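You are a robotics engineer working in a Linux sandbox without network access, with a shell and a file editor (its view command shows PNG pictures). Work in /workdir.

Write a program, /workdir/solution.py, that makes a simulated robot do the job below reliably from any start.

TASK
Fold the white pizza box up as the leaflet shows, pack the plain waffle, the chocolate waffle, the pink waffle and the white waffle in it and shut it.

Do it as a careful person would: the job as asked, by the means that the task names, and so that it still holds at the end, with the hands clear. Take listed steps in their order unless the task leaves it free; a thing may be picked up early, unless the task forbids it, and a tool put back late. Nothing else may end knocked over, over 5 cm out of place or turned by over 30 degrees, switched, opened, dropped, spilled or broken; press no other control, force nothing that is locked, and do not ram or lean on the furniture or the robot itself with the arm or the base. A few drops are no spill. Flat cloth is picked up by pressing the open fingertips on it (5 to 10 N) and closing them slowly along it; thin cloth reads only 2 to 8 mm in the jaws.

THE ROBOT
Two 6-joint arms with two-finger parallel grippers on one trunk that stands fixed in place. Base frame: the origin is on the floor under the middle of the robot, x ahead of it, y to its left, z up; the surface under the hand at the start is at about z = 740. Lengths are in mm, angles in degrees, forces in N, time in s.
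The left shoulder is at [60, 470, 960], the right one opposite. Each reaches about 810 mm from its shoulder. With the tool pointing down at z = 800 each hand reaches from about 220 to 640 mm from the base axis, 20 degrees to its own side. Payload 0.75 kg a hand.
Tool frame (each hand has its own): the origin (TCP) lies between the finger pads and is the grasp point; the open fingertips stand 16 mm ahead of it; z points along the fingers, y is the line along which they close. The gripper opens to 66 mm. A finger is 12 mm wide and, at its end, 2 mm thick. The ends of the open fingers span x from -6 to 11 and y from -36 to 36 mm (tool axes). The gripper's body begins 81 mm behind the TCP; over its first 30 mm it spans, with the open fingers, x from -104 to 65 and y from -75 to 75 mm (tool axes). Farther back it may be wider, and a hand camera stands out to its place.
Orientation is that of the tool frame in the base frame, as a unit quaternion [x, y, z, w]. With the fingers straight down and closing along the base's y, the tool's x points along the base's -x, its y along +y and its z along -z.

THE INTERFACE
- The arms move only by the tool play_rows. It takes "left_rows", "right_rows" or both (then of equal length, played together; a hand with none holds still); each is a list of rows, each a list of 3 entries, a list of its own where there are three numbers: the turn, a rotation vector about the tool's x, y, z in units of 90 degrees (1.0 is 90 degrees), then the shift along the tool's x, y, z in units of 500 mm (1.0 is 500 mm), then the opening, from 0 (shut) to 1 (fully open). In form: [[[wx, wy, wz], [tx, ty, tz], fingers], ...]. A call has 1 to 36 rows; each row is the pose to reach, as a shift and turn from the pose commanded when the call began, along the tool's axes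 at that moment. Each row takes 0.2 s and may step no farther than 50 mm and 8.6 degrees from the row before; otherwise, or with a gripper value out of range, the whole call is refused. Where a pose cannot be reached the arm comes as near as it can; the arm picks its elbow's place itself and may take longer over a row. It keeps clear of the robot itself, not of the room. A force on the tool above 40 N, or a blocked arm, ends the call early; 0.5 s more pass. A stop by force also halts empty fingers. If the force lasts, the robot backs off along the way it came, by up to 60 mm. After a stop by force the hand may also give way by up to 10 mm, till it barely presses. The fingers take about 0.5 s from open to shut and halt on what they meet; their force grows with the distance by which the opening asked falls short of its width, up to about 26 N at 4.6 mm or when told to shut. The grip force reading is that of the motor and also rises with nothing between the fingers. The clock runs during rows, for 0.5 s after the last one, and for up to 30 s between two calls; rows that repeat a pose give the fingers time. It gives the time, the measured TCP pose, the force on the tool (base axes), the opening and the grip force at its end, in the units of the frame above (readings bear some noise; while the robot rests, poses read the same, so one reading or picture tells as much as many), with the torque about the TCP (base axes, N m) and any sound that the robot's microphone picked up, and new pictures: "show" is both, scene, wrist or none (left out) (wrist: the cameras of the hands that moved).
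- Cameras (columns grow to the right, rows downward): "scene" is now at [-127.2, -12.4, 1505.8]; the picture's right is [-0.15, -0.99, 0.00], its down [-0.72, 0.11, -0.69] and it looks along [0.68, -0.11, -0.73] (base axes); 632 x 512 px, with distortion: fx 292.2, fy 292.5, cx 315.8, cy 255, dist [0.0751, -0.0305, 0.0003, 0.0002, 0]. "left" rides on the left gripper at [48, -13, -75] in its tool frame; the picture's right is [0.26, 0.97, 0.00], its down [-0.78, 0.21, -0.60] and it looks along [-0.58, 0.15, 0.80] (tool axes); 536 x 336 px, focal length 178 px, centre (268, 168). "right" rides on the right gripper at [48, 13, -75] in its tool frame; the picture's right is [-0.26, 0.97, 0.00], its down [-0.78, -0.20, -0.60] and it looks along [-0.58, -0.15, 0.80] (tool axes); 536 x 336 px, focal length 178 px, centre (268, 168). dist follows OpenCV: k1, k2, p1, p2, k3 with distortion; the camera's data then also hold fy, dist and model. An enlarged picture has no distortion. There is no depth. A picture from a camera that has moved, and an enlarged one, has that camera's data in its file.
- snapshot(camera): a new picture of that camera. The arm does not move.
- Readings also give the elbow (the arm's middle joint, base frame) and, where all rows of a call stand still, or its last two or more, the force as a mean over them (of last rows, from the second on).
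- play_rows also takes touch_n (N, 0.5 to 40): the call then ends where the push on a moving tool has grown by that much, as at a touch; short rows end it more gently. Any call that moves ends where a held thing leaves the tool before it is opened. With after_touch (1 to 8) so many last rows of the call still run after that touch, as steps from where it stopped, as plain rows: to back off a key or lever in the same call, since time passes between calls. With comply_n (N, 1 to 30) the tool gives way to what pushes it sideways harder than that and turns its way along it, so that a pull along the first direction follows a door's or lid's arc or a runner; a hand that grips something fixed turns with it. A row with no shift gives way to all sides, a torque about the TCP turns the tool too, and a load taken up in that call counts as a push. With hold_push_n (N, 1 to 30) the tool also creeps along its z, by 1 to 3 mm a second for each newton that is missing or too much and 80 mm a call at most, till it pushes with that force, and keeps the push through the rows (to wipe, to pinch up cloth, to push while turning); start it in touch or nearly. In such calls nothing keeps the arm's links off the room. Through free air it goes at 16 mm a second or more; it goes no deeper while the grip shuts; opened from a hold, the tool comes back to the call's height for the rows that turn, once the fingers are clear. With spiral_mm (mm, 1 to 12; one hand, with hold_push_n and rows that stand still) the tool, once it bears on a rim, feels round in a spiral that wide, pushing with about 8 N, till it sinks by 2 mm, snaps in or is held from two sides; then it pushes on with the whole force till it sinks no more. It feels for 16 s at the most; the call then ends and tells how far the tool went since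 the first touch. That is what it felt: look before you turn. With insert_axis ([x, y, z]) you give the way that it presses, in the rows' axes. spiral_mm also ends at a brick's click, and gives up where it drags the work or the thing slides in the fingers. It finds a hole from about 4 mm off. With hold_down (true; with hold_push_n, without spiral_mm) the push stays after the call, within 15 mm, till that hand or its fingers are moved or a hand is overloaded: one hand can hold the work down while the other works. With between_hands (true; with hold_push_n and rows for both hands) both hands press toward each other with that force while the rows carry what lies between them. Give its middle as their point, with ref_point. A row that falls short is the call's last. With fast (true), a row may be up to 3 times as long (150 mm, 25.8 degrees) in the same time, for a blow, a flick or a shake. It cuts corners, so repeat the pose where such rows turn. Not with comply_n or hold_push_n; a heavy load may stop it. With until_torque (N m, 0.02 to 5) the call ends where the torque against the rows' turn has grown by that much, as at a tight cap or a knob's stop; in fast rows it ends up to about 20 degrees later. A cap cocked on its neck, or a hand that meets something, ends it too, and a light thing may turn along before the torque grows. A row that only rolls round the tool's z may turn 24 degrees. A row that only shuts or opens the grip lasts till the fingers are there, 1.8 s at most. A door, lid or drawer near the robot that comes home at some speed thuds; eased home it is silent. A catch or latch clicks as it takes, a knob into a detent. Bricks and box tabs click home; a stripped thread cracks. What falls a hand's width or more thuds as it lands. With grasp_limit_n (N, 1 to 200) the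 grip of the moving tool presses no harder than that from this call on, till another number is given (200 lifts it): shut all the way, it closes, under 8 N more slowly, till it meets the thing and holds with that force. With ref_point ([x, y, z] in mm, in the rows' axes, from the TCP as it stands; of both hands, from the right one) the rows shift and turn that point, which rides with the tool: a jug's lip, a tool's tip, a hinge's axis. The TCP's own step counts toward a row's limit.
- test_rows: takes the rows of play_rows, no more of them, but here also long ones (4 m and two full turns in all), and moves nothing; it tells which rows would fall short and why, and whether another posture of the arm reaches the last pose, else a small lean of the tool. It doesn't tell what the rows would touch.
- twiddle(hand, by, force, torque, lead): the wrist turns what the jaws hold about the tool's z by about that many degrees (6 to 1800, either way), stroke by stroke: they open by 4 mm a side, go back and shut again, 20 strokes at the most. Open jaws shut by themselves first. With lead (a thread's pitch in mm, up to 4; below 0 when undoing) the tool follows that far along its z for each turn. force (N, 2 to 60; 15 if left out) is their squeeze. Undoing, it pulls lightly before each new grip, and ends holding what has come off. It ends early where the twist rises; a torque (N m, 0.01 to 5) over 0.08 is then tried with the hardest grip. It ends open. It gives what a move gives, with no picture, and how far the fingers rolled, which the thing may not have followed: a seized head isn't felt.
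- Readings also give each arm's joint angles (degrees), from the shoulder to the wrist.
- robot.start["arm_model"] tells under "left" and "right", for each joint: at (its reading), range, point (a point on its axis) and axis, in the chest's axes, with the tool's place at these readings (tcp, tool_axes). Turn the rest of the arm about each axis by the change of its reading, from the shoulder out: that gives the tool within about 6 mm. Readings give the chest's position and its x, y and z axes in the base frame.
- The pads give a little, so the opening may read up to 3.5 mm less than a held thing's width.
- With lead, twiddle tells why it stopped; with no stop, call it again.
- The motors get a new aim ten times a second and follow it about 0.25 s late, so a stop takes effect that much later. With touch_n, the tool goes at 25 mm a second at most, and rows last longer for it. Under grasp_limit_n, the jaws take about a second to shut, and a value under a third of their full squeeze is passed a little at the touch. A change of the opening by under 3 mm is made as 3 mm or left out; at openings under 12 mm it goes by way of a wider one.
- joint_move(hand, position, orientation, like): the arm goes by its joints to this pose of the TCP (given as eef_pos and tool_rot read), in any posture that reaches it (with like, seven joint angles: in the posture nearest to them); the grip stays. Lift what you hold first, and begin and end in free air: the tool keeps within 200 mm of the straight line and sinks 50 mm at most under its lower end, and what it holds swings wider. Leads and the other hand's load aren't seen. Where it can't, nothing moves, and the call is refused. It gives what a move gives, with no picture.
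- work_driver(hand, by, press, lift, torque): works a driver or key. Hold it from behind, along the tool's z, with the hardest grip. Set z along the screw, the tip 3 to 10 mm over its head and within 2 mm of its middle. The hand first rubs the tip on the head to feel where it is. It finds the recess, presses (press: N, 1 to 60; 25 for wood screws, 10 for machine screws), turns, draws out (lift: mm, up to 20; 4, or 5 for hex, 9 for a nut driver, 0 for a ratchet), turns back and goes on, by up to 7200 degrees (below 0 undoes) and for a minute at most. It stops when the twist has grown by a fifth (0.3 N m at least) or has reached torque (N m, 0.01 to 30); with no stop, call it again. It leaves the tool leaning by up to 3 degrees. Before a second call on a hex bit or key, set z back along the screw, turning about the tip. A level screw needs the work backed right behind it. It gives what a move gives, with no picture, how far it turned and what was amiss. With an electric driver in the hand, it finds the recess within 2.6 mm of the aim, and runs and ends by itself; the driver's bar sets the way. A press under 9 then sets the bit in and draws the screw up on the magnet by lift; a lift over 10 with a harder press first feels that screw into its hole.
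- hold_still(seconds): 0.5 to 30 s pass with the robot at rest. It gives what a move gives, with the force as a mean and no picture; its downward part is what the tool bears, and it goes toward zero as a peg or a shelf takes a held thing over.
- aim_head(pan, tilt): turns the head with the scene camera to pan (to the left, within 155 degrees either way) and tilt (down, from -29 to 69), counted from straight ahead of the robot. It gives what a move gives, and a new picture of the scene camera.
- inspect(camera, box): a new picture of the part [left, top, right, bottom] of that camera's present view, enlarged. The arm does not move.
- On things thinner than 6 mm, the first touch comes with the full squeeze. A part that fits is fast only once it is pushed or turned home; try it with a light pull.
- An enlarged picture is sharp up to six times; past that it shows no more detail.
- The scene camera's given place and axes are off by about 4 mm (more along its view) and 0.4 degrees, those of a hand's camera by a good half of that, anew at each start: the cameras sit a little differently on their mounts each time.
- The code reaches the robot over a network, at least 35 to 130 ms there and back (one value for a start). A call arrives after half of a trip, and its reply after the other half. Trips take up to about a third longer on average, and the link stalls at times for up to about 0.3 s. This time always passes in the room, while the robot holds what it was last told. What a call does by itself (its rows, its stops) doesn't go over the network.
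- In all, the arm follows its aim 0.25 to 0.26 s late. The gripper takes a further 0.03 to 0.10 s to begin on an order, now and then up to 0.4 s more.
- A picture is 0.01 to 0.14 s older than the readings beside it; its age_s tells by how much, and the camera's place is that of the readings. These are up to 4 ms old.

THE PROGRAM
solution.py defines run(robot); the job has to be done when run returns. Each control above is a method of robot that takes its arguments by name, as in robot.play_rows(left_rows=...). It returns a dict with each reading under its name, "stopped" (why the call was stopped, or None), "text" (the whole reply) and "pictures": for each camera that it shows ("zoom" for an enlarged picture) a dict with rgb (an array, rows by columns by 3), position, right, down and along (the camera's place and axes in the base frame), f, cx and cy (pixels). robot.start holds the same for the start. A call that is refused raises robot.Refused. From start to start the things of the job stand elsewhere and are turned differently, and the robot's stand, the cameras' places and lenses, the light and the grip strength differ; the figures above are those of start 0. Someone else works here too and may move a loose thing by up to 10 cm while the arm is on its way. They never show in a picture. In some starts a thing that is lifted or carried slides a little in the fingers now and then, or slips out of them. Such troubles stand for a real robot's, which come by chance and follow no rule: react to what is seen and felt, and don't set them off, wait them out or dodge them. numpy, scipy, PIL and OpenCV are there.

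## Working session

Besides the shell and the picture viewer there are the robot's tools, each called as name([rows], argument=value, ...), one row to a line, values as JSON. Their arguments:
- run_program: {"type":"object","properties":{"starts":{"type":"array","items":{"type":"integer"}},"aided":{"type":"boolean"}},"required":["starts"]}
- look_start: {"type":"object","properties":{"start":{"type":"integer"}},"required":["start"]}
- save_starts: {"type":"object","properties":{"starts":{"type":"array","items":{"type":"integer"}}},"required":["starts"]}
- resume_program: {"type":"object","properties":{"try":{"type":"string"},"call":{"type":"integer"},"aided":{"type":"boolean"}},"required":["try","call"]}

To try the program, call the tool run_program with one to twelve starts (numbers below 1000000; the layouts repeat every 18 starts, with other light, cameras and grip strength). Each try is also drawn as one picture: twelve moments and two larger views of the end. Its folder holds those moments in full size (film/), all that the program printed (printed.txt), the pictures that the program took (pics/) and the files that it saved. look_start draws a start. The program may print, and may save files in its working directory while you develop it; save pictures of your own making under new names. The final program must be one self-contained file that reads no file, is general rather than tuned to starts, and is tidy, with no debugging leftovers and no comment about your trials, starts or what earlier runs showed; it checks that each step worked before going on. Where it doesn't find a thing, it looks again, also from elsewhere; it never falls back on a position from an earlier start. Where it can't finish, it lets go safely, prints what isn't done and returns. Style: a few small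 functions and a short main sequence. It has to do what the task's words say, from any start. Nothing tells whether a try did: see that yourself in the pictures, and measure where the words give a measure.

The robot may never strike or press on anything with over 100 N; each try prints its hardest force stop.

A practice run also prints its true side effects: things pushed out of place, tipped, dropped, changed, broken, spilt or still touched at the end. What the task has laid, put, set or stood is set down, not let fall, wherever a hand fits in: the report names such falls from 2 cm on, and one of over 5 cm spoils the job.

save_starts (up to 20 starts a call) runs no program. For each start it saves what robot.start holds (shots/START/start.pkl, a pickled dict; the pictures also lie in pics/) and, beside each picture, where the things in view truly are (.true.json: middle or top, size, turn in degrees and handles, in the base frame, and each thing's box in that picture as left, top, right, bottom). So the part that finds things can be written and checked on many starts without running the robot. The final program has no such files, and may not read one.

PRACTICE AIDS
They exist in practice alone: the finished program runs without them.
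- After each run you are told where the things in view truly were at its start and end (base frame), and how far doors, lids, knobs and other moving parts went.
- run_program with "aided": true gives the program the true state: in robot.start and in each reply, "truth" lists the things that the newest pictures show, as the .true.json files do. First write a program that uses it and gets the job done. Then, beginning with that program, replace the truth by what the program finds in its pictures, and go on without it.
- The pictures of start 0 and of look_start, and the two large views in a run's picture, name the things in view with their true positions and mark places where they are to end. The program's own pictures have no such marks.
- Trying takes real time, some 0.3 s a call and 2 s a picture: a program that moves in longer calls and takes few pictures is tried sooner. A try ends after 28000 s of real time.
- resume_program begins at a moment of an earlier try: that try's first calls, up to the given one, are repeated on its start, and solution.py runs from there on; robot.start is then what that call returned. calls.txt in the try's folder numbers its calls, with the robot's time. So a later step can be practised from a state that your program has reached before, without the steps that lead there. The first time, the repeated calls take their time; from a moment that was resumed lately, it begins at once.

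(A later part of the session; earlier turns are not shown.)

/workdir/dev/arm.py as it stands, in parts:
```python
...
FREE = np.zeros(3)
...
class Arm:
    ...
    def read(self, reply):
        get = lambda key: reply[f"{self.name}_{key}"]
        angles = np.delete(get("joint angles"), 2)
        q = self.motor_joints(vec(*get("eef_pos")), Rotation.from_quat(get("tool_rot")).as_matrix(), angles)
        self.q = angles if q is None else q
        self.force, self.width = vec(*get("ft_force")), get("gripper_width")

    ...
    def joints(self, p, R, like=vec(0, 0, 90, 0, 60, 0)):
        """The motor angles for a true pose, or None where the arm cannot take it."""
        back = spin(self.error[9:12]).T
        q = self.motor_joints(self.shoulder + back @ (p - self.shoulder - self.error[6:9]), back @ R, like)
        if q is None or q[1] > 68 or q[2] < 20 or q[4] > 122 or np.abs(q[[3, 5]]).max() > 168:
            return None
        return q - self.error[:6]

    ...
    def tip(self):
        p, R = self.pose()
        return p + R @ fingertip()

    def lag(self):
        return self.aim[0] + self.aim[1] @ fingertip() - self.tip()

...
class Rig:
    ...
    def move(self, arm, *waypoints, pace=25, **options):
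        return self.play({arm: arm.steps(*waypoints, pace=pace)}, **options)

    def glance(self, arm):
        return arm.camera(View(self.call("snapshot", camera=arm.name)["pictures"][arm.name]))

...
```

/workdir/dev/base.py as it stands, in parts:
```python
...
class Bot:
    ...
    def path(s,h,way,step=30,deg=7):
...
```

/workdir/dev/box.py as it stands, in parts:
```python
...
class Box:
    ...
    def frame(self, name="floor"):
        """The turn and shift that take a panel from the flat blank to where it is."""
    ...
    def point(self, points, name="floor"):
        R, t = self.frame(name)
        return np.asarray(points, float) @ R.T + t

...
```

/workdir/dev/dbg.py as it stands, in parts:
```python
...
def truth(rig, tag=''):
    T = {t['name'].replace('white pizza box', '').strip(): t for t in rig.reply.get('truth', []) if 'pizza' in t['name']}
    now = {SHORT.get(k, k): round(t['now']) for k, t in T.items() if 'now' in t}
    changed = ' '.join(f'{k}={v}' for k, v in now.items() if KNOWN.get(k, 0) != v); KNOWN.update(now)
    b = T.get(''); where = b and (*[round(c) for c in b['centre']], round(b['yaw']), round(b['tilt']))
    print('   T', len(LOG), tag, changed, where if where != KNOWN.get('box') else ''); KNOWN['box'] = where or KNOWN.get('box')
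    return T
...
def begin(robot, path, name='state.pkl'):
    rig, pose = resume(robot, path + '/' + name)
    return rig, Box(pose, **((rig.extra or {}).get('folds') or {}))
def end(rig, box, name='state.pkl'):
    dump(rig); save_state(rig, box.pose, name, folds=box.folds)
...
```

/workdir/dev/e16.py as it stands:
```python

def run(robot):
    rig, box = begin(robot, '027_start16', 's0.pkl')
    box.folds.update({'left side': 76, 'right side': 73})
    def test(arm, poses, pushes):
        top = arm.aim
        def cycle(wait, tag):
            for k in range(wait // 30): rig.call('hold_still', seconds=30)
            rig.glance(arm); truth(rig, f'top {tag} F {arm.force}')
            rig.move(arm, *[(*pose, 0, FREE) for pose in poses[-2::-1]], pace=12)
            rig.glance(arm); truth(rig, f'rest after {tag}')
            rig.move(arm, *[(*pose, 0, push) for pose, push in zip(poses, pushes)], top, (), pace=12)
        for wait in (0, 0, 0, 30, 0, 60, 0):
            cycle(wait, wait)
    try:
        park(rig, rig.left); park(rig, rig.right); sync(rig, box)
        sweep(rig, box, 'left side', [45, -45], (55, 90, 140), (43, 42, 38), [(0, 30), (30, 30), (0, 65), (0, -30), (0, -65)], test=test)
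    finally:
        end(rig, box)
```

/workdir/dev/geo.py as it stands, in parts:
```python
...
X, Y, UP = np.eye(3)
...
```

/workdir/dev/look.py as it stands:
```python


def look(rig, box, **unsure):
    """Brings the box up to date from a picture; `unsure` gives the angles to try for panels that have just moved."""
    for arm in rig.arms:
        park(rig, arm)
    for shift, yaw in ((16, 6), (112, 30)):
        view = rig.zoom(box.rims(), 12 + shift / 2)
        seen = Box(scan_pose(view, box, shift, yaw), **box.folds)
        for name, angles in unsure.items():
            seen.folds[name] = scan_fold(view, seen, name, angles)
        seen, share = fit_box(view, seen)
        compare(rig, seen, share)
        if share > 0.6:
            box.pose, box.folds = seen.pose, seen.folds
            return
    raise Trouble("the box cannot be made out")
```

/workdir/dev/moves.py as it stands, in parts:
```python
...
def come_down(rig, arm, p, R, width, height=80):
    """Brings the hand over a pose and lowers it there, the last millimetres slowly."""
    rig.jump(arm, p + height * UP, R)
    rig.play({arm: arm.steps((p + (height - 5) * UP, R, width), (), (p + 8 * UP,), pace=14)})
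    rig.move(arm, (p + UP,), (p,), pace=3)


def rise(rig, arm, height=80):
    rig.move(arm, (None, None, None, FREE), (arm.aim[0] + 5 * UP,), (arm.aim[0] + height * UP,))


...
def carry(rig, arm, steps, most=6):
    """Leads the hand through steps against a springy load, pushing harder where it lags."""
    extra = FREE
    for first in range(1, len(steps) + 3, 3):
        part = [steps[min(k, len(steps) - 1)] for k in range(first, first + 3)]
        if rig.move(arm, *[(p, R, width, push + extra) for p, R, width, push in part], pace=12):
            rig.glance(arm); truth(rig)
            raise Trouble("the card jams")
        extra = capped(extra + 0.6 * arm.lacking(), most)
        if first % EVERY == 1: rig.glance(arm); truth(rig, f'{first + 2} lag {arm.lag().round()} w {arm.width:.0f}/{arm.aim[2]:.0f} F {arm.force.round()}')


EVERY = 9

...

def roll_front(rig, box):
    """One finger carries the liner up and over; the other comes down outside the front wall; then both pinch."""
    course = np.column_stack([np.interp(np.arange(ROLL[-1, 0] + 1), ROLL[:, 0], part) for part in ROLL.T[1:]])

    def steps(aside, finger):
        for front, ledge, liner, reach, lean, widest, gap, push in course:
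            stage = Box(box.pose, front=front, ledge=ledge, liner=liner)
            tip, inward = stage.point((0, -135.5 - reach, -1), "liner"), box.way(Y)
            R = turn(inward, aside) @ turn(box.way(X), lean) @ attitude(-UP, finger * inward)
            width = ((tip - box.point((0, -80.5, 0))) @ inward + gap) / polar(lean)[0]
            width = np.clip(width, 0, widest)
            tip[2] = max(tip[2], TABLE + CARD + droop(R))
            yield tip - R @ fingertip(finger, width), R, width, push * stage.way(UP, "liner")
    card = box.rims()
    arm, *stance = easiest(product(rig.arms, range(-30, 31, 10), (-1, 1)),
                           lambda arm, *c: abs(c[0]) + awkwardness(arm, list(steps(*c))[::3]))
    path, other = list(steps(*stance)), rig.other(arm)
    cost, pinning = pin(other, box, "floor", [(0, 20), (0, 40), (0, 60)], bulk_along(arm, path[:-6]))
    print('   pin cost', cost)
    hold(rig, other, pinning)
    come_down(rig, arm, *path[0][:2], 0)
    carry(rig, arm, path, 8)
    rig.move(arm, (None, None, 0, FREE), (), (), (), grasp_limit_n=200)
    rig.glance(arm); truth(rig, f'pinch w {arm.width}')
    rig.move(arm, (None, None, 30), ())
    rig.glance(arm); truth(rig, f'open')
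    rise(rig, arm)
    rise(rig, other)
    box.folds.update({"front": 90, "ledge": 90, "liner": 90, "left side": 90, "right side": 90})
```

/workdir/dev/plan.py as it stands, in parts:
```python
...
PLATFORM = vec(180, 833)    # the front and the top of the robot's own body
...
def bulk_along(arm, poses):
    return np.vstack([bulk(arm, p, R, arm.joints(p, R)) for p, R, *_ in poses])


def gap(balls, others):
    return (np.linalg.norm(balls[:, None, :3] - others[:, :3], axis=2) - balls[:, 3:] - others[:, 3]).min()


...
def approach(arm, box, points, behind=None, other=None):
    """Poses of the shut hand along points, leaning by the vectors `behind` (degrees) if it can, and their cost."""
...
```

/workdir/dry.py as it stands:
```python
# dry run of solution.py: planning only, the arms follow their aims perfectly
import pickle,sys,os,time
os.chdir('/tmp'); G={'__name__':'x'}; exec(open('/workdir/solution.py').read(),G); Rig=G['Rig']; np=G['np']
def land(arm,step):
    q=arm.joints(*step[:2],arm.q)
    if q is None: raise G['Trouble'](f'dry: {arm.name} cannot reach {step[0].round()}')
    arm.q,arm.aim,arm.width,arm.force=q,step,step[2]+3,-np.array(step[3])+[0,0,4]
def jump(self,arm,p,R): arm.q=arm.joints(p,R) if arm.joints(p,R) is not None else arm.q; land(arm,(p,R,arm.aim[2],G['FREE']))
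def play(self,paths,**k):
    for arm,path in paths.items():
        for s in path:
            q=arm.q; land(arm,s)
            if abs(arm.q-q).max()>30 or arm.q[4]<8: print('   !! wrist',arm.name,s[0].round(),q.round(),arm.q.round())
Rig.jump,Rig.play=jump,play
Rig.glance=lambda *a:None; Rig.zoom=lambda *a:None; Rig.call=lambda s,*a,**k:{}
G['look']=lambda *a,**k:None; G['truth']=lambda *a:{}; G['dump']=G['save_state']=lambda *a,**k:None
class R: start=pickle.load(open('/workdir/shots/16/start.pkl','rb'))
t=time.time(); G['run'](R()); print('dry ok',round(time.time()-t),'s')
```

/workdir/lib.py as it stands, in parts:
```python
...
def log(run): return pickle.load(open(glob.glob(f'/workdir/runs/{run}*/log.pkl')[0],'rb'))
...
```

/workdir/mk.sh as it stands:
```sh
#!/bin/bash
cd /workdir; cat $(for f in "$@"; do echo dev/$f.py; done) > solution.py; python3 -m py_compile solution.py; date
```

View /tmp/a.png

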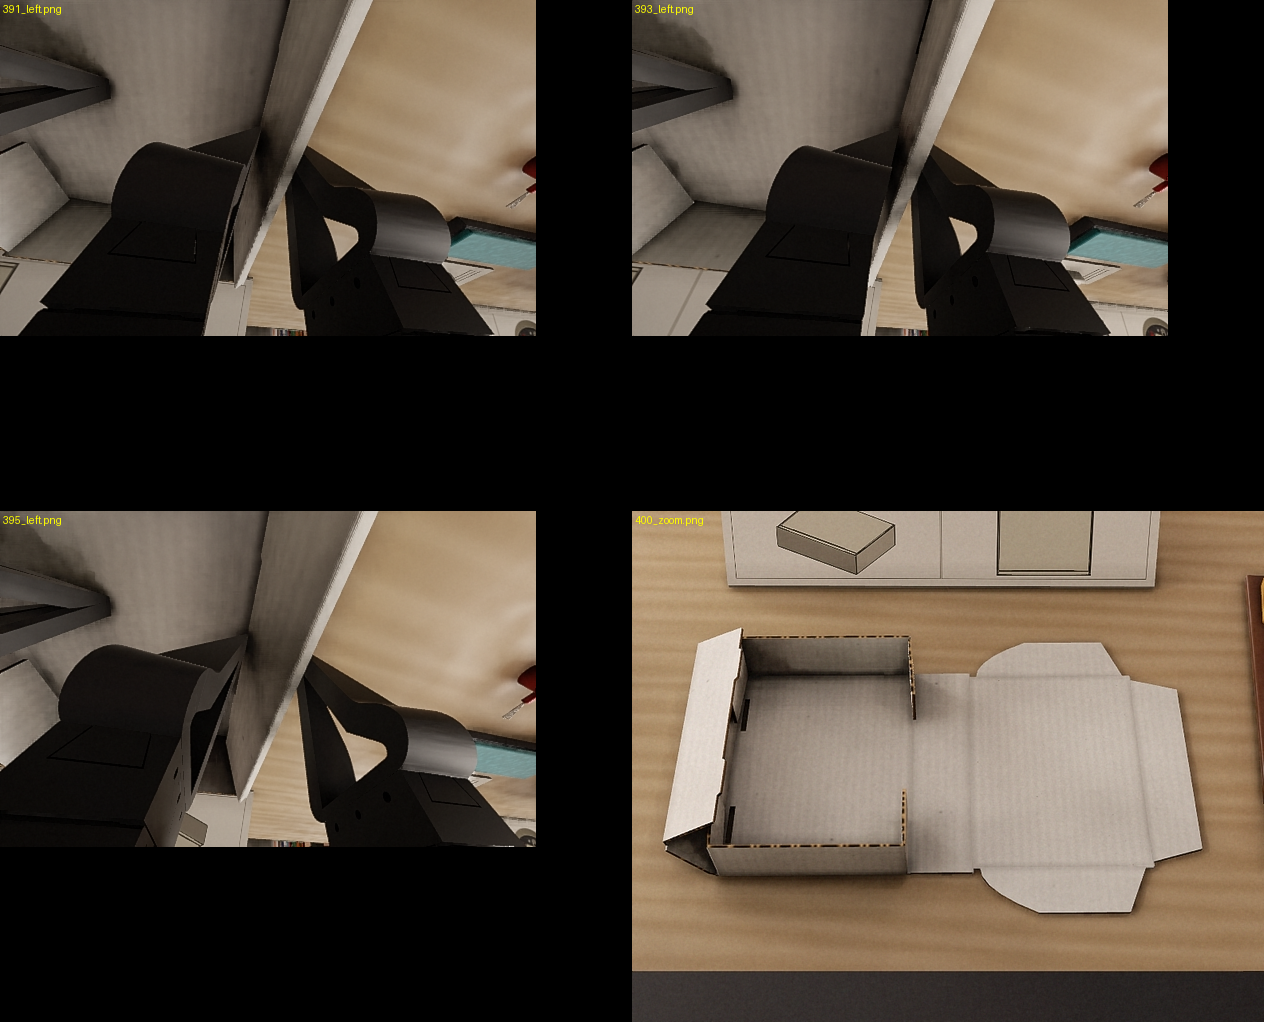

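```bash
cd /workdir
python3 - <<'E'
s=open('dev/moves.py').read()
s=s.replace("def roll_front(rig, box):","def roll_front(rig, box, test=None):")
s=s.replace("    rig.move(arm, (None, None, 30), ())\n    rig.glance(arm); truth(rig, f'open')","    if test: test(arm)\n    rig.move(arm, (None, None, 30), ())\n    rig.glance(arm); truth(rig, f'open')")
open('dev/moves.py','w').write(s)
open('dev/e18.py','w').write('''

def run(robot):
    rig, box = begin(robot, '034_start16', 's1.pkl')
    def test(arm):
        end(rig, box, 's0.pkl')
        p, R = arm.aim[:2]
        def see(tag): rig.glance(arm); truth(rig, f'{tag} w {arm.width} F {arm.force} lag {arm.lag()}')
        rig.move(arm, (None, None, 15), ()); see('open 15')
        rig.move(arm, (None, None, 0), (), (), ()); see('again')
        for k in range(2):
            rig.move(arm, (None, None, 15), (), (p + 14 * UP,), (None, None, 0), (), (), ()); see('high')
            for dz in (7, 0, -6):
                rig.move(arm, (p + dz * UP, None, None, -14 * UP), pace=3); see(f'down {dz}')
            rig.move(arm, (None, None, None, FREE)); see('free')
        for limit in (8, 15):
            rig.move(arm, (None, None, 15), (), (p + 10 * UP,), ()); rig.move(arm, (None, None, 0), *[()] * 6, grasp_limit_n=limit); see(f'limit {limit}')
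            rig.move(arm, (p - 6 * UP, None, None, -limit * 0.7 * UP), pace=3); see('down')
            rig.move(arm, (None, None, None, FREE))
    try:
        roll_front(rig, box, test); look(rig, box)
    finally:
        end(rig, box)
''')
E
./mk.sh geo cam blank arm calib box look plan moves dbg e18 && python3 dry.py
```

```text
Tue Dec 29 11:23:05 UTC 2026
   easiest 0 ['.', 0, -1]
   pin cost 12.316628592115451
dry ok 1 s
```

resume_program(try="034_start16", call=307, aided=true)

```text
start 16: the program crashed; ended at 511 s after 29 calls; force stops 4, the hardest at 40 N; side effects: waffle box is still touched; waffle box front is still touched; waffle box inner is still touched; picture: runs/035_start16/film.png
truly, at the start (base frame, mm): white pizza box middle [408.0, 100.0, 741.0], turned 178.0 degrees; plain waffle middle [346.0, -306.0, 760.0], turned -92.0 degrees; white pizza box inside top [408.0, 98.0, 743.0], turned 178.0 degrees; chocolate waffle middle [430.0, -314.0, 760.0], turned -99.0 degrees; pink waffle middle [513.0, -322.0, 760.0], turned -93.0 degrees; white waffle middle [597.0, -330.0, 760.0], turned -97.0 degrees; power valve middle [350.0, -453.0, 792.0], turned -90.0 degrees; power valve middle [415.0, -453.0, 792.0], turned -90.0 degrees; power valve middle [480.0, -453.0, 792.0], turned -90.0 degrees; waffle board middle [472.0, -318.0, 745.0], turned -95.0 degrees; rectifier valve middle [415.0, -518.0, 792.0], turned -90.0 degrees; small valve middle [260.0, -445.0, 778.0], turned -90.0 degrees; white pizza box back wall middle [404.0, -4.0, 741.0], turned to -0.0 degrees (shut 90.0, open 0.0); white pizza box right back ear middle [273.0, 2.0, 741.0], turned to 0.0 degrees (shut 90.0, open 0.0); white pizza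 box right side middle [277.0, 105.0, 741.0], turned to 0.0 degrees (shut 90.0, open 0.0); small valve middle [350.0, -518.0, 778.0], turned -90.0 degrees
truly, at the end (base frame, mm): white pizza box middle [414.0, 118.0, 741.0], turned -180.0 degrees; plain waffle middle [346.0, -306.0, 760.0], turned -92.0 degrees; white pizza box inside top [414.0, 117.0, 743.0], turned -180.0 degrees; chocolate waffle middle [430.0, -314.0, 760.0], turned -99.0 degrees; white waffle middle [597.0, -330.0, 760.0], turned -97.0 degrees; white pizza box front wall middle [414.0, 197.0, 767.0], turned to 90.5 degrees (shut 90.0, open 0.0); white pizza box inner wall middle [414.0, 189.0, 771.0], turned to 122.3 degrees (shut 90.0, open 0.0); white pizza box wall top middle [414.0, 194.0, 794.0], turned to 50.3 degrees (shut 90.0, open 0.0); white pizza box back wall middle [415.0, 14.0, 742.0], turned to 0.0 degrees (shut 90.0, open 0.0); white pizza box left front ear middle [492.0, 194.0, 767.0], turned to 90.0 degrees (shut 90.0, open 0.0); white pizza box right front ear middle [336.0, 194.0, 768.0], turned to 89.9 degrees (shut 90.0, open 0.0); white pizza box left back ear middle [494.0, 41.0, 767.0], turned to 85.7 degrees (shut 90.0, open 0.0); white pizza box right back ear middle [335.0, 43.0, 768.0], turned to 91.0 degrees (shut 90.0, open 0.0); white pizza box left side middle [522.0, 119.0, 767.0], turned to 88.6 degrees (shut 90.0, open 0.0); white pizza box right side middle [307.0, 118.0, 767.0], turned to 87.5 degrees (shut 90.0, open 0.0); white pizza box lid middle [415.0, -85.0, 742.0], turned to -0.0 degrees (shut 90.0, open 0.0)
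truly, parts that move: white pizza box back wall turns from 90 (shut) to 0 (open) degrees: -0 at the start, -0 to 0.2 on the way, 0 at the end; white pizza box right back ear turns from 90 (shut) to 0 (open) degrees: 0 at the start, -40.2 to 163.9 on the way, 91 at the end; white pizza box right side turns from 90 (shut) to 0 (open) degrees: 0 at the start, 0 to 149.8 on the way, 87.5 at the end; white pizza box right front ear turns from 90 (shut) to 0 (open) degrees: -0 at the start, -40.3 to 156.6 on the way, 89.9 at the end; white pizza box front wall turns from 90 (shut) to 0 (open) degrees: -0 at the start, -0.1 to 90.5 on the way, 90.5 at the end; white pizza box wall top turns from 90 (shut) to 0 (open) degrees: -0 at the start, -0.3 to 50.3 on the way, 50.3 at the end; white pizza box right lid wing turns from 90 (shut) to 0 (open) degrees: 0 at the start, 0 to 0.1 on the way, 0.1 at the end; white pizza box inner wall turns from 90 (shut) to 0 (open) degrees: -0 at the start, -0 to 126.6 on the way, 122.3 at the end
   easiest 0 ['.', 0, -1]
   pin cost 12.316628592115451
   T 10 3 lag [ 2. -1.  1.] w 0/0 F [ 6.  1. -5.] iw=19 top=1 fw=2 LBe=86 RBe=91 Ls=89 Rs=85 LFe=86 (415, 119, 741, -180, 0)
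   T 14 12 lag [-2. -1. -1.] w 0/0 F [-1.  4. -3.] iw=37 top=11 fw=38 RFe=87 (414, 118, 741, -180, 0)
   T 18 21 lag [ 1.  3. -1.] w 48/47 F [-4.  3.  6.] iw=36 top=10 fw=90 LFe=90 RFe=90 Ls=88 
   T 22 30 lag [-0. -3.  3.] w 42/43 F [-6.  4.  6.] top=16 iw=103 RFe=91 
   T 26 39 lag [-1.  3. -6.] w 24/23 F [-4.  1. 10.] iw=127 top=24 RFe=90 Rs=86 
   STOP 28 stopped in row 3 (left hand): the held thing left the tool; the commanded pose is now the measured one
   T 29  iw=122 top=50 Ls=89 Rs=88 
STATE state.pkl at call 336
Traceback (most recent call last):
  File "solution.py", line 1055, in run
    roll_front(rig, box, test); look(rig, box)
    ~~~~~~~~~~^^^^^^^^^^^^^^^^
  File "solution.py", line 936, in roll_front
    carry(rig, arm, path, 8)
    ~~~~~^^^^^^^^^^^^^^^^^^^
  File "solution.py", line 867, in carry
    raise Trouble("the card jams")
<run_path>.Trouble: the card jams
```

```bash
cd /workdir && python3 - <<'E'
s=open('dev/moves.py').read()
s=s.replace("        if rig.move(arm, *[(p, R, width, push + extra) for p, R, width, push in part], pace=12):","        if \"force\" in (rig.move(arm, *[(p, R, width, push + extra) for p, R, width, push in part], pace=12) or \"\"):")
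s=s.replace("EVERY = 9","EVERY = 99")
open('dev/moves.py','w').write(s)
E
./mk.sh geo cam blank arm calib box look plan moves dbg e18
```

```text
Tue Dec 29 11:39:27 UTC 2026
```

resume_program(try="034_start16", call=307, aided=true)

```text
start 16: the program ran to its end; ended at 555 s after 69 calls; force stops 0; side effects: none; picture: runs/036_start16/film.png
truly, at the start (base frame, mm): white pizza box middle [408.0, 100.0, 741.0], turned 178.0 degrees; plain waffle middle [346.0, -306.0, 760.0], turned -92.0 degrees; white pizza box inside top [408.0, 98.0, 743.0], turned 178.0 degrees; chocolate waffle middle [430.0, -314.0, 760.0], turned -99.0 degrees; pink waffle middle [513.0, -322.0, 760.0], turned -93.0 degrees; white waffle middle [597.0, -330.0, 760.0], turned -97.0 degrees; power valve middle [350.0, -453.0, 792.0], turned -90.0 degrees; power valve middle [415.0, -453.0, 792.0], turned -90.0 degrees; power valve middle [480.0, -453.0, 792.0], turned -90.0 degrees; waffle board middle [472.0, -318.0, 745.0], turned -95.0 degrees; rectifier valve middle [415.0, -518.0, 792.0], turned -90.0 degrees; small valve middle [260.0, -445.0, 778.0], turned -90.0 degrees; white pizza box back wall middle [404.0, -4.0, 741.0], turned to -0.0 degrees (shut 90.0, open 0.0); white pizza box right back ear middle [273.0, 2.0, 741.0], turned to 0.0 degrees (shut 90.0, open 0.0); white pizza box right side middle [277.0, 105.0, 741.0], turned to 0.0 degrees (shut 90.0, open 0.0); small valve middle [350.0, -518.0, 778.0], turned -90.0 degrees
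truly, at the end (base frame, mm): white pizza box middle [412.0, 119.0, 742.0], turned -179.0 degrees; plain waffle middle [346.0, -306.0, 760.0], turned -92.0 degrees; white pizza box inside top [412.0, 117.0, 743.0], turned -179.0 degrees; chocolate waffle middle [430.0, -314.0, 760.0], turned -99.0 degrees; pink waffle middle [513.0, -322.0, 760.0], turned -93.0 degrees; white waffle middle [597.0, -330.0, 760.0], turned -97.0 degrees; power valve middle [350.0, -453.0, 792.0], turned -90.0 degrees; small valve middle [260.0, -445.0, 778.0], turned -90.0 degrees; wheel unit middle [282.0, 436.0, 769.0], turned -90.0 degrees; small valve middle [260.0, -495.0, 778.0], turned -90.0 degrees; power valve middle [415.0, -453.0, 792.0], turned -90.0 degrees; ball castor middle [282.0, 368.0, 753.0], turned -90.0 degrees; small valve middle [350.0, -518.0, 778.0], turned -90.0 degrees; wheel unit middle [282.0, 506.0, 769.0], turned -90.0 degrees; small valve middle [260.0, -545.0, 778.0], turned -90.0 degrees; rectifier valve middle [415.0, -518.0, 792.0], turned -90.0 degrees
truly, parts that move: white pizza box back wall turns from 90 (shut) to 0 (open) degrees: -0 at the start, -0 to 1.7 on the way, 0 at the end; white pizza box right back ear turns from 90 (shut) to 0 (open) degrees: 0 at the start, 0 to 91 on the way, 91 at the end; white pizza box right side turns from 90 (shut) to 0 (open) degrees: 0 at the start, 0 to 88 on the way, 85.3 at the end; white pizza box left back ear turns from 90 (shut) to 0 (open) degrees: 85.7 at the start, 85.6 to 85.7 on the way, 85.6 at the end; white pizza box left side turns from 90 (shut) to 0 (open) degrees: 89 at the start, 88.4 to 89.3 on the way, 89.2 at the end; white pizza box right front ear turns from 90 (shut) to 0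 (open) degrees: 86.9 at the start, 86.9 to 90.8 on the way, 87.1 at the end; white pizza box left front ear turns from 90 (shut) to 0 (open) degrees: 86.5 at the start, 86.5 to 90.1 on the way, 86.8 at the end; white pizza box front wall turns from 90 (shut) to 0 (open) degrees: -0.1 at the start, -0.1 to 90.6 on the way, 52.2 at the end
   easiest 0 ['.', 0, -1]
   pin cost 12.316628592115451
   T 10 3 lag [ 2. -2.  1.] w 0/0 F [ 4. -0. -5.] iw=19 top=1 fw=2 LBe=86 RBe=91 Ls=89 Rs=85 LFe=86 (415, 118, 741, -180, 0)
   T 26 pinch w 8.2 fw=91 iw=122 top=57 LFe=90 RFe=90 Rs=88 (414, 118, 741, -180, 0)
STATE s0.pkl at call 333
   T 28 open 15 w 15.3 F [ 3.7 -4.5 -0.2] lag [ 2.7  2.6 -0. ] iw=121 fw=90 top=49 
   T 30 again w 8.2 F [ 4.3 -4.   0.3] lag [ 2.6 -0.1 -0.1] iw=122 fw=91 top=57 
   T 32 high w 8.2 F [  5.2  -4.9 -16.7] lag [ 4.6 -0.9 11.7] top=58 bw=1 (413, 119, 743, -179, 1)
   T 34 down 7 w 8.2 F [ 0.2  0.2 12.8] lag [ 5.7 -1.5  5.6] iw=121 fw=90 top=59 bw=0 (412, 119, 741, -179, 0)
   T 36 down 0 w 8.2 F [-4.7  1.5 22.3] lag [ 5.5 -1.5 -1.4] iw=120 
   T 38 down -6 w 8.2 F [-9.3  6.3 33.9] lag [ 5.3 -1.4 -7.4] top=60 
   T 40 free w 8.2 F [-8.1  4.7  6.5] lag [ 4.  -0.7 -6.4]  (413, 118, 741, -179, 0)
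   T 42 high w 8.2 F [  4.8  -4.9 -18.8] lag [ 5.  -2.  12.6] fw=91 iw=122 top=58 bw=2 (411, 120, 744, -178, 2)
   T 44 down 7 w 8.2 F [ 2.3 -2.9  7.1] lag [ 6.  -2.8  9.2] fw=90 iw=121 top=59 bw=0 (410, 120, 741, -178, 0)
   T 46 down 0 w 8.2 F [-1.8  1.7 20.1] lag [ 5.9 -2.7  2.1] iw=120 
   T 48 down -6 w 8.2 F [-7.9  5.6 30.6] lag [ 5.7 -2.6 -3.9]  
   T 50 free w 8.2 F [-8.9  6.4  2.4] lag [ 5.5 -2.  -3.1] top=60 (411, 120, 741, -178, 0)
   T 53 limit 8 w 11.2 F [ 2.7 -1.4 -4. ] lag [ 1.3 -1.1  3.2] iw=122 top=53 
   T 55 down w 8.8 F [-2.   2.4 15.8] lag [ 0.4 -2.4 -2. ] iw=120 top=60 
   T 59 limit 15 w 8.5 F [ 0.1 -0.2 -4. ] lag [ 1.8 -1.5  3. ] iw=121 fw=91 top=58 (412, 119, 741, -179, 0)
   T 61 down w 8.8 F [-6.5  5.7 27.6] lag [-0.  -1.5 -9.1] iw=119 fw=90 top=60 
   T 64 open fw=89 iw=110 top=49 
   LOOK 376 0.78 [417.8 120.  181.3] front=89 ledge=95 liner=92 rs=84 rfe=91 rbe=92 ls=89 lfe=95 lbe=86 | off [5.8 1.  0.3] 
STATE state.pkl at call 376
```

```bash
cd /workdir
cat > dev/e19.py <<'E'


def run(robot):
    rig, box = begin(robot, '036_start16', 's0.pkl')
    arm, other = rig.left, rig.right
    box.folds.update(front=90, ledge=58, liner=122)
    def see(tag): rig.glance(arm); truth(rig, f'{tag} w {arm.width} F {other.force} lag {other.lag()} tip {box.frame()[0].T @ (other.tip() - box.frame()[1])}')
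    try:
        rig.move(arm, (None, None, 10, FREE), ()); see('10')
        rise(rig, other, 110)
        cost, poses = approach(other, box, [box.point((88, -74.5, 56.5))], other=bulk_along(arm, [arm.aim]))
        print(cost, poses[0][1].round(2), other.joints(*poses[0]), gap(bulk_along(arm, [arm.aim]), bulk_along(other, poses)))
        p, R = poses[0]
        come_down(rig, other, p, R, 0, 50); see('on top'); rig.glance(other)
        for f in (6, 12, 18, 24, 30):
            if rig.move(other, (p - f / 10 * UP, None, None, -f * UP), (), pace=2): break
            see(f'push {f}')
        rig.glance(other)
        rig.move(other, (p + 10 * UP, None, None, FREE), ()); see('off')
        rig.move(arm, (None, None, 20), ()); see('20')
        rig.move(arm, (None, None, 40), ()); see('40')
    finally:
        end(rig, box)
E
./mk.sh geo cam blank arm calib box look plan moves dbg e19 && python3 dry.py
```

```text
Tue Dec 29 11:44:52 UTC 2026
   !! wrist left [422. 193. 768.] [55. 33. 52. -0. 97. 55.] [38. 38. 92. -2. 54. 37.]
   !! wrist right [421.  90. 756.] [ 22.  -1. 102.  -0.  80.  22.] [51. 58. 66. 56. 24.  6.]
28.386576697347884 [[ 0.9  0.3  0.3]
 [ 0.  -0.7  0.7]
 [ 0.4 -0.6 -0.7]] [  67.7   57.4   56.9    0.5   20.  -116.1] 32.176733060878206
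dry ok 0 s
```

resume_program(try="036_start16", call=333, aided=true)

```text
start 16: the program ran to its end; ended at 528 s after 18 calls; force stops 0; side effects: waffle box roll is still touched; waffle box inner is still touched; picture: runs/037_start16/film.png
truly, at the start (base frame, mm): white pizza box middle [408.0, 100.0, 741.0], turned 178.0 degrees; plain waffle middle [346.0, -306.0, 760.0], turned -92.0 degrees; white pizza box inside top [408.0, 98.0, 743.0], turned 178.0 degrees; chocolate waffle middle [430.0, -314.0, 760.0], turned -99.0 degrees; pink waffle middle [513.0, -322.0, 760.0], turned -93.0 degrees; white waffle middle [597.0, -330.0, 760.0], turned -97.0 degrees; power valve middle [350.0, -453.0, 792.0], turned -90.0 degrees; power valve middle [415.0, -453.0, 792.0], turned -90.0 degrees; power valve middle [480.0, -453.0, 792.0], turned -90.0 degrees; waffle board middle [472.0, -318.0, 745.0], turned -95.0 degrees; rectifier valve middle [415.0, -518.0, 792.0], turned -90.0 degrees; small valve middle [260.0, -445.0, 778.0], turned -90.0 degrees; white pizza box back wall middle [404.0, -4.0, 741.0], turned to -0.0 degrees (shut 90.0, open 0.0); white pizza box right back ear middle [273.0, 2.0, 741.0], turned to 0.0 degrees (shut 90.0, open 0.0); white pizza box right side middle [277.0, 105.0, 741.0], turned to 0.0 degrees (shut 90.0, open 0.0); small valve middle [350.0, -518.0, 778.0], turned -90.0 degrees
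truly, at the end (base frame, mm): white pizza box middle [414.0, 118.0, 742.0], turned -180.0 degrees; white pizza box inside top [414.0, 116.0, 743.0], turned -180.0 degrees; pink waffle middle [513.0, -322.0, 760.0], turned -93.0 degrees; white waffle middle [597.0, -330.0, 760.0], turned -97.0 degrees; white pizza box front wall middle [414.0, 197.0, 767.0], turned to 90.1 degrees (shut 90.0, open 0.0); white pizza box inner wall middle [414.0, 182.0, 772.0], turned to 100.5 degrees (shut 90.0, open 0.0); white pizza box wall top middle [414.0, 193.0, 793.0], turned to 58.0 degrees (shut 90.0, open 0.0); white pizza box right side middle [307.0, 117.0, 767.0], turned to 87.9 degrees (shut 90.0, open 0.0); white pizza box left side middle [521.0, 118.0, 767.0], turned to 88.8 degrees (shut 90.0, open 0.0); white pizza box left back ear middle [494.0, 40.0, 767.0], turned to 85.6 degrees (shut 90.0, open 0.0); white pizza box back wall middle [415.0, 13.0, 742.0], turned to 0.0 degrees (shut 90.0, open 0.0); ball castor middle [282.0, 368.0, 753.0], turned -90.0 degrees; side brush middle [396.0, 389.0, 747.0], turned -90.0 degrees; wheel unit middle [282.0, 436.0, 769.0], turned -90.0 degrees; mop plate middle [475.0, 446.0, 748.0], turned -90.0 degrees; white pizza box lid middle [416.0, -86.0, 741.0], turned to -0.0 degrees (shut 90.0, open 0.0)
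truly, parts that move: white pizza box back wall turns from 90 (shut) to 0 (open) degrees: -0 at the start, -0 to -0 on the way, 0 at the end; white pizza box right back ear turns from 90 (shut) to 0 (open) degrees: 0 at the start, 0 to 91 on the way, 91 at the end; white pizza box right side turns from 90 (shut) to 0 (open) degrees: 0 at the start, 0 to 88 on the way, 87.9 at the end; white pizza box left back ear turns from 90 (shut) to 0 (open) degrees: 85.7 at the start, 85.6 to 85.7 on the way, 85.6 at the end; white pizza box left side turns from 90 (shut) to 0 (open) degrees: 89 at the start, 88.4 to 89 on the way, 88.8 at the end; white pizza box right front ear turns from 90 (shut) to 0 (open) degrees: 86.9 at the start, 86.9 to 90.8 on the way, 89.7 at the end; white pizza box left front ear turns from 90 (shut) to 0 (open) degrees: 86.5 at the start, 86.5 to 90.1 on the way, 89.7 at the end; white pizza box front wall turns from 90 (shut) to 0 (open) degrees: -0.1 at the start, -0.1 to 90.6 on the way, 90.1 at the end
   T 2 10 w 11.2 F [ 0.2  0.6 24.2] lag [0.5 1.  0.7] tip [ 0.5 21.   4. ] iw=122 fw=90 top=53 LFe=90 RFe=90 RBe=91 LBe=86 Ls=89 Rs=88 (414, 118, 741, -180, 0)
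   STOP 3 stopped in row 3 (left hand): the held thing left the tool; the commanded pose is now the measured one
28.386576697347884 [[ 0.9  0.3  0.3]
 [ 0.  -0.7  0.7]
 [ 0.4 -0.6 -0.7]] [  67.7   57.4   56.9    0.5   20.  -116.1] 32.176733060878206
   T 7 on top w 11.2 F [-3.2 -7.5  2.9] lag [ 0.8 -1.  -1.1] tip [ 88.8 -75.5  57.6] iw=121 top=55 (415, 118, 741, -180, 0)
   T 10 push 6 w 10.9 F [1.9 6.1 8.1] lag [ 0.7 -0.8 -1. ] tip [ 88.7 -75.3  56.9]  (415, 118, 742, -180, 0)
   STOP 11 stopped in row 2 (left hand): the held thing left the tool; the commanded pose is now the measured one
   STOP 13 stopped in row 1 (left hand): the held thing left the tool; the commanded pose is now the measured one
   T 14 off w 8.2 F [-0.1 -2.1  0.6] lag [0. 0. 0.] tip [ 88.6 -73.5  56.1] iw=118 top=61 (415, 117, 742, -180, 0)
   T 16 20 w 20.4 F [-0.7 -0.9  0.6] lag [ 1.  -0.5 -0. ] tip [ 89.7 -74.   56.1] iw=111 top=60 (414, 117, 742, -180, 0)
   T 18 40 w 40.5 F [0.4 0.  1.8] lag [ 1.2 -0.8 -0.2] tip [ 89.9 -74.3  56.3] iw=100 top=58 (414, 118, 742, -180, 0)
STATE state.pkl at call 351
```

```bash
cd /workdir && python3 - <<'E'
s=open('dev/e19.py').read()
s=s.replace("rig.move(arm, (None, None, 10, FREE), ()); see('10')","rig.move(arm, (None, None, 20, FREE), ()); rig.move(arm, (None, None, 0), *[()] * 6, grasp_limit_n=10); see('10')")
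s=s.replace("            if rig.move(other, (p - f / 10 * UP, None, None, -f * UP), (), pace=2): break\n","            for k in range(4):\n                stop = rig.move(other, (p - f / 10 * UP, None, None, -f * UP), (), pace=2)\n                if not stop or 'force' in stop: break\n")
s=s.replace("see(f'push {f}')","see(f'push {f}')\n            if stop: break")
s=s.replace("rig.move(other, (p + 10 * UP, None, None, FREE), ()); see('off')","rig.move(other, (p + 10 * UP, None, None, FREE), ()); rig.move(other, (p + 20 * UP, None, None, FREE), ()); see('off')")
open('dev/e19.py','w').write(s)
E
./mk.sh geo cam blank arm calib box look plan moves dbg e19; python3 - <<'E'
import sys; sys.path.insert(0,'/workdir')
from lib import *
L=log('037')
for i in (0,2,10): print(L[i][2]['text'][:700],'\n')
E
```

```text
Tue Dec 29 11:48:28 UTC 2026
t: 513.4
left_eef_pos: [417.0, 199.0, 769.9]
left_tool_rot: [0.013, 0.999, 0.033, -0.02]
left_ft_force: [0.5, -0.4, -3.2]
left_ft_torque: [-0.14, -0.16, 0.02]
left_gripper_width: 11.2
left_finger_force: 8.7
left_joint angles: [37.9, 37.9, 0.0, 91.6, -2.0, 54.6, 37.6]
left_elbow: [243.0, 328.2, 1160.0]
right_eef_pos: [419.4, 85.7, 759.3]
right_tool_rot: [0.004, 0.923, 0.378, 0.07]
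right_ft_force: [0.2, 0.6, 24.2]
right_ft_torque: [0.3, 0.05, -0.11]
right_gripper_width: 0.0
right_finger_force: 26.0
right_joint angles: [51.4, 57.8, 0.0, 66.5, 55.3, 23.9, 6.4]
right_elbow: [238.0, -247.0, 1068.9]
left joints allow a turn about the tool's z of: [210.0, -130.0]
chest position: [-0.2, -0.1, 959.9]
 

t: 515.2
left_eef_pos: [417.9, 199.4, 770.5]
left_tool_rot: [0.014, 0.999, 0.032, -0.019]
left_ft_force: [-1.1, 0.4, -0.5]
left_ft_torque: [-0.09, 0.02, -0.01]
left_gripper_width: 11.2
left_finger_force: 4.7
left_joint angles: [37.9, 37.9, 0.0, 91.7, -2.1, 54.5, 37.6]
left_elbow: [241.9, 328.0, 1160.0]
right_eef_pos: [421.1, 85.1, 760.6]
right_tool_rot: [0.0, 0.923, 0.378, 0.07]
right_ft_force: [-1.3, -2.3, 1.1]
right_ft_torque: [0.02, -0.02, -0.06]
right_gripper_width: 0.0
right_finger_force: 25.7
right_joint angles: [51.1, 57.8, 0.0, 66.2, 55.0, 24.3, 6.1]
right_elbow: [239.0, -247.8, 1069.1]
right joints allow a turn about the tool's z of: [170.0, -180.0]
chest position: [0.0, -0.1, 959.9 

t: 524.4
left_eef_pos: [418.0, 199.9, 770.2]
left_tool_rot: [0.014, 0.999, 0.034, -0.018]
left_ft_force: [2.1, -2.4, 4.1]
left_ft_torque: [0.09, -0.06, -0.02]
left_gripper_width: 8.2
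left_finger_force: 33.5
left_joint angles: [37.9, 37.9, 0.0, 91.7, -2.3, 54.5, 37.6]
left_elbow: [241.9, 328.0, 1160.0]
right_eef_pos: [325.6, 179.2, 807.6]
right_tool_rot: [0.921, 0.027, 0.156, -0.356]
right_ft_force: [-1.8, -2.5, 1.2]
right_ft_torque: [0.15, -0.08, 0.02]
right_gripper_width: 0.0
right_finger_force: 26.2
right_joint angles: [67.6, 57.6, 0.0, 56.8, 1.0, 19.8, -116.5]
right_elbow: [167.9, -205.9, 1070.8]
right joints allow a turn about the tool's z of: [290.0, -60.0]
chest position: [-0.1, -0.1,  
```

resume_program(try="036_start16", call=333, aided=true)

```text
start 16: the program crashed; ended at 530 s after 21 calls; force stops 0; side effects: waffle box front is still touched; waffle box roll is still touched; waffle box inner is still touched; picture: runs/038_start16/film.png
truly, at the start (base frame, mm): white pizza box middle [408.0, 100.0, 741.0], turned 178.0 degrees; plain waffle middle [346.0, -306.0, 760.0], turned -92.0 degrees; white pizza box inside top [408.0, 98.0, 743.0], turned 178.0 degrees; chocolate waffle middle [430.0, -314.0, 760.0], turned -99.0 degrees; pink waffle middle [513.0, -322.0, 760.0], turned -93.0 degrees; white waffle middle [597.0, -330.0, 760.0], turned -97.0 degrees; power valve middle [350.0, -453.0, 792.0], turned -90.0 degrees; power valve middle [415.0, -453.0, 792.0], turned -90.0 degrees; power valve middle [480.0, -453.0, 792.0], turned -90.0 degrees; waffle board middle [472.0, -318.0, 745.0], turned -95.0 degrees; rectifier valve middle [415.0, -518.0, 792.0], turned -90.0 degrees; small valve middle [260.0, -445.0, 778.0], turned -90.0 degrees; white pizza box back wall middle [404.0, -4.0, 741.0], turned to -0.0 degrees (shut 90.0, open 0.0); white pizza box right back ear middle [273.0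, 2.0, 741.0], turned to 0.0 degrees (shut 90.0, open 0.0); white pizza box right side middle [277.0, 105.0, 741.0], turned to 0.0 degrees (shut 90.0, open 0.0); small valve middle [350.0, -518.0, 778.0], turned -90.0 degrees
truly, at the end (base frame, mm): white pizza box middle [418.0, 120.0, 743.0], turned 180.0 degrees; white pizza box inside top [417.0, 119.0, 745.0], turned 180.0 degrees; pink waffle middle [513.0, -322.0, 760.0], turned -93.0 degrees; white waffle middle [597.0, -330.0, 760.0], turned -97.0 degrees; white pizza box inner wall middle [417.0, 193.0, 772.0], turned to 118.9 degrees (shut 90.0, open 0.0); white pizza box front wall middle [417.0, 199.0, 768.0], turned to 90.5 degrees (shut 90.0, open 0.0); white pizza box wall top middle [417.0, 196.0, 795.0], turned to 60.6 degrees (shut 90.0, open 0.0); white pizza box right side middle [310.0, 121.0, 767.0], turned to 88.0 degrees (shut 90.0, open 0.0); white pizza box left side middle [524.0, 120.0, 770.0], turned to 88.9 degrees (shut 90.0, open 0.0); white pizza box right back ear middle [337.0, 46.0, 768.0], turned to 91.0 degrees (shut 90.0, open 0.0); white pizza box left back ear middle [496.0, 42.0, 771.0], turned to 85.6 degrees (shut 90.0, open 0.0); white pizza box back wall middle [417.0, 16.0, 744.0], turned to -0.3 degrees (shut 90.0, open 0.0); side brush middle [396.0, 389.0, 747.0], turned -90.0 degrees; ball castor middle [282.0, 368.0, 753.0], turned -90.0 degrees; mop plate middle [475.0, 446.0, 748.0], turned -90.0 degrees; wheel unit middle [282.0, 436.0, 769.0], turned -90.0 degrees
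truly, parts that move: white pizza box back wall turns from 90 (shut) to 0 (open) degrees: -0 at the start, -0.7 to -0 on the way, -0.3 at the end; white pizza box right back ear turns from 90 (shut) to 0 (open) degrees: 0 at the start, 0 to 91 on the way, 91 at the end; white pizza box right side turns from 90 (shut) to 0 (open) degrees: 0 at the start, 0 to 88 on the way, 88 at the end; white pizza box front wall turns from 90 (shut) to 0 (open) degrees: 90.6 at the start, 89.9 to 90.6 on the way, 90.5 at the end; white pizza box inner wall turns from 90 (shut) to 0 (open) degrees: 122 at the start, 118.9 to 123.1 on the way, 118.9 at the end; white pizza box wall top turns from 90 (shut) to 0 (open) degrees: 57.3 at the start, 46.5 to 60.6 on the way, 60.6 at the end; white pizza box left back ear turns from 90 (shut) to 0 (open) degrees: 85.7 at the start, 85.6 to 85.7 on the way, 85.6 at the end; white pizza box left side turns from 90 (shut) to 0 (open) degrees: 88.7 at the start, 88.7 to 88.9 on the way, 88.9 at the end
5   20.  -116.1] 32.176733060878206
   T 8 on top w 8.2 F [-1.8 -4.4  3.9] lag [-0.   0.2 -1.1] tip [ 88.  -74.3  57.6] iw=121 top=59 bw=-1 (417, 120, 743, 180, 0)
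   T 11 push 6 w 8.2 F [-1.3 -2.3  9.4] lag [ 0.1  0.3 -0.3] tip [ 88.1 -74.2  56.2] iw=120 bw=0 (418, 120, 743, 180, 1)
   T 13 push 12 w 8.2 F [ 0.6  2.  16.1] lag [-0.   0.5 -0.1] tip [ 88.  -74.   55.4] top=60 
   T 15 push 18 w 8.2 F [ 1.4  3.3 21.6] lag [-0.   0.5 -0.6] tip [ 88.  -74.   55.3]  
   TEXT 16 right hand out of reach, approached as far as the arm can: row 1 (row 1: the arm would meet the robot's body; short by 8.0 mm and 1.0 degrees)
   T 17 push 24 w 8.2 F [ 2.4  4.  25.9] lag [-0.   0.3 -1.2] tip [ 88.  -74.2  55.3] iw=119 (418, 120, 744, 180, 1)
   TEXT 18 right hand out of reach, approached as far as the arm can: row 1 (row 1: the arm would meet the robot's body; short by 17.0 mm and 2.0 degrees)
   T 19 push 30 w 8.2 F [ 2.5  5.  26.1] lag [-0.   0.3 -1.7] tip [ 88.  -74.2  55.2]  (418, 120, 743, 180, 1)
STATE state.pkl at call 353
Traceback (most recent call last):
  File "solution.py", line 1056, in run
    rig.move(other, (p + 10 * UP, None, None, FREE), ()); rig.move(other, (p + 20 * UP, None, None, FREE), ()); see('off')
    ~~~~~~~~^^^^^^^^^^^^^^^^^^^^^^^^^^^^^^^^^^^^^^^^^^^^
  File "solution.py", line 398, in move
    return self.play({arm: arm.steps(*waypoints, pace=pace)}, **options)
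           ~~~~~~~~~^^^^^^^^^^^^^^^^^^^^^^^^^^^^^^^^^^^^^^^^^^^^^^^^^^^^
  File "solution.py", line 389, in play
    stopped = self.call("play_rows", **{arm.name + "_rows": plan[0] for arm, plan in plans.items()},
              ~~~~~~~~~^^^^^^^^^^^^^^^^^^^^^^^^^^^^^^^^^^^^^^^^^^^^^^^^^^^^^^^^^^^^^^^^^^^^^^^^^^^^^
  File "solution.py", line 952, in _logged
    r = _call(self, control, **a)
  File "solution.py", line 368, in call
    self.reply = getattr(self.robot, control)(**arguments)
                 ~~~~~~~~~~~~~~~~~~~~~~~~~~~~^^^^^^^^^^^^^
Refused: row 2 steps farther than a row can; nothing moved
```

```bash
cd /workdir && cat > dev/e19.py <<'E'


def run(robot):
    rig, box = begin(robot, '036_start16', 's0.pkl')
    arm, other = rig.left, rig.right
    box.folds.update(front=90, ledge=58, liner=122)
    PLATFORM[0] = 205
    def see(tag): rig.glance(arm); truth(rig, f'{tag} w {arm.width} F {other.force} tip {box.frame()[0].T @ (other.tip() - box.frame()[1])}')
    def do(a, *w, **k):
        for n in range(4):
            stop = rig.move(a, *w, **k)
            if not stop or 'force' in stop: return stop
    try:
        do(arm, (None, None, 26, FREE), (), ()); see('26')
        do(other, (None, None, None, FREE)); rise(rig, other, 110)
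        cost, poses = approach(other, box, [box.point((85, -74.5, 56.5))], other=bulk_along(arm, [arm.aim]))
        print(cost, poses[0][1].round(2), other.joints(*poses[0]), gap(bulk_along(arm, [arm.aim]), bulk_along(other, poses)))
        p, R = poses[0]
        come_down(rig, other, p, R, 0, 50); see('on top')
        for f in (8, 16, 24):
            do(other, (p - f / 10 * UP, None, None, -f * UP), (), pace=2); see(f'push {f}')
        for w in (22, 18, 14, 10, 0):
            do(arm, (None, None, w), (), ()); do(other, (p - f / 10 * UP, None, None, -f * UP), (), pace=2); see(f'close {w}')
        rig.glance(other)
        do(other, (p + 20 * UP, None, None, FREE), ()); see('off')
        do(arm, (None, None, 20), ()); see('20')
        do(arm, (None, None, 40), ()); see('40')
    finally:
        end(rig, box)
E
./mk.sh geo cam blank arm calib box look plan moves dbg e19 && python3 dry.py
```

```text
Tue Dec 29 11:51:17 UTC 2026
   !! wrist left [422. 193. 768.] [55. 33. 52. -0. 97. 55.] [38. 38. 92. -2. 54. 37.]
   !! wrist right [421.  90. 756.] [ 22.  -1. 102.  -0.  80.  22.] [51. 58. 66. 56. 24.  6.]
38.26546722780912 [[ 0.  -1.   0.3]
 [-0.7  0.2  0.7]
 [-0.7 -0.2 -0.7]] [ 67.2  58.   55.2   1.4  21.1 -12.1] 26.366814383248453
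dry ok 0 s
```

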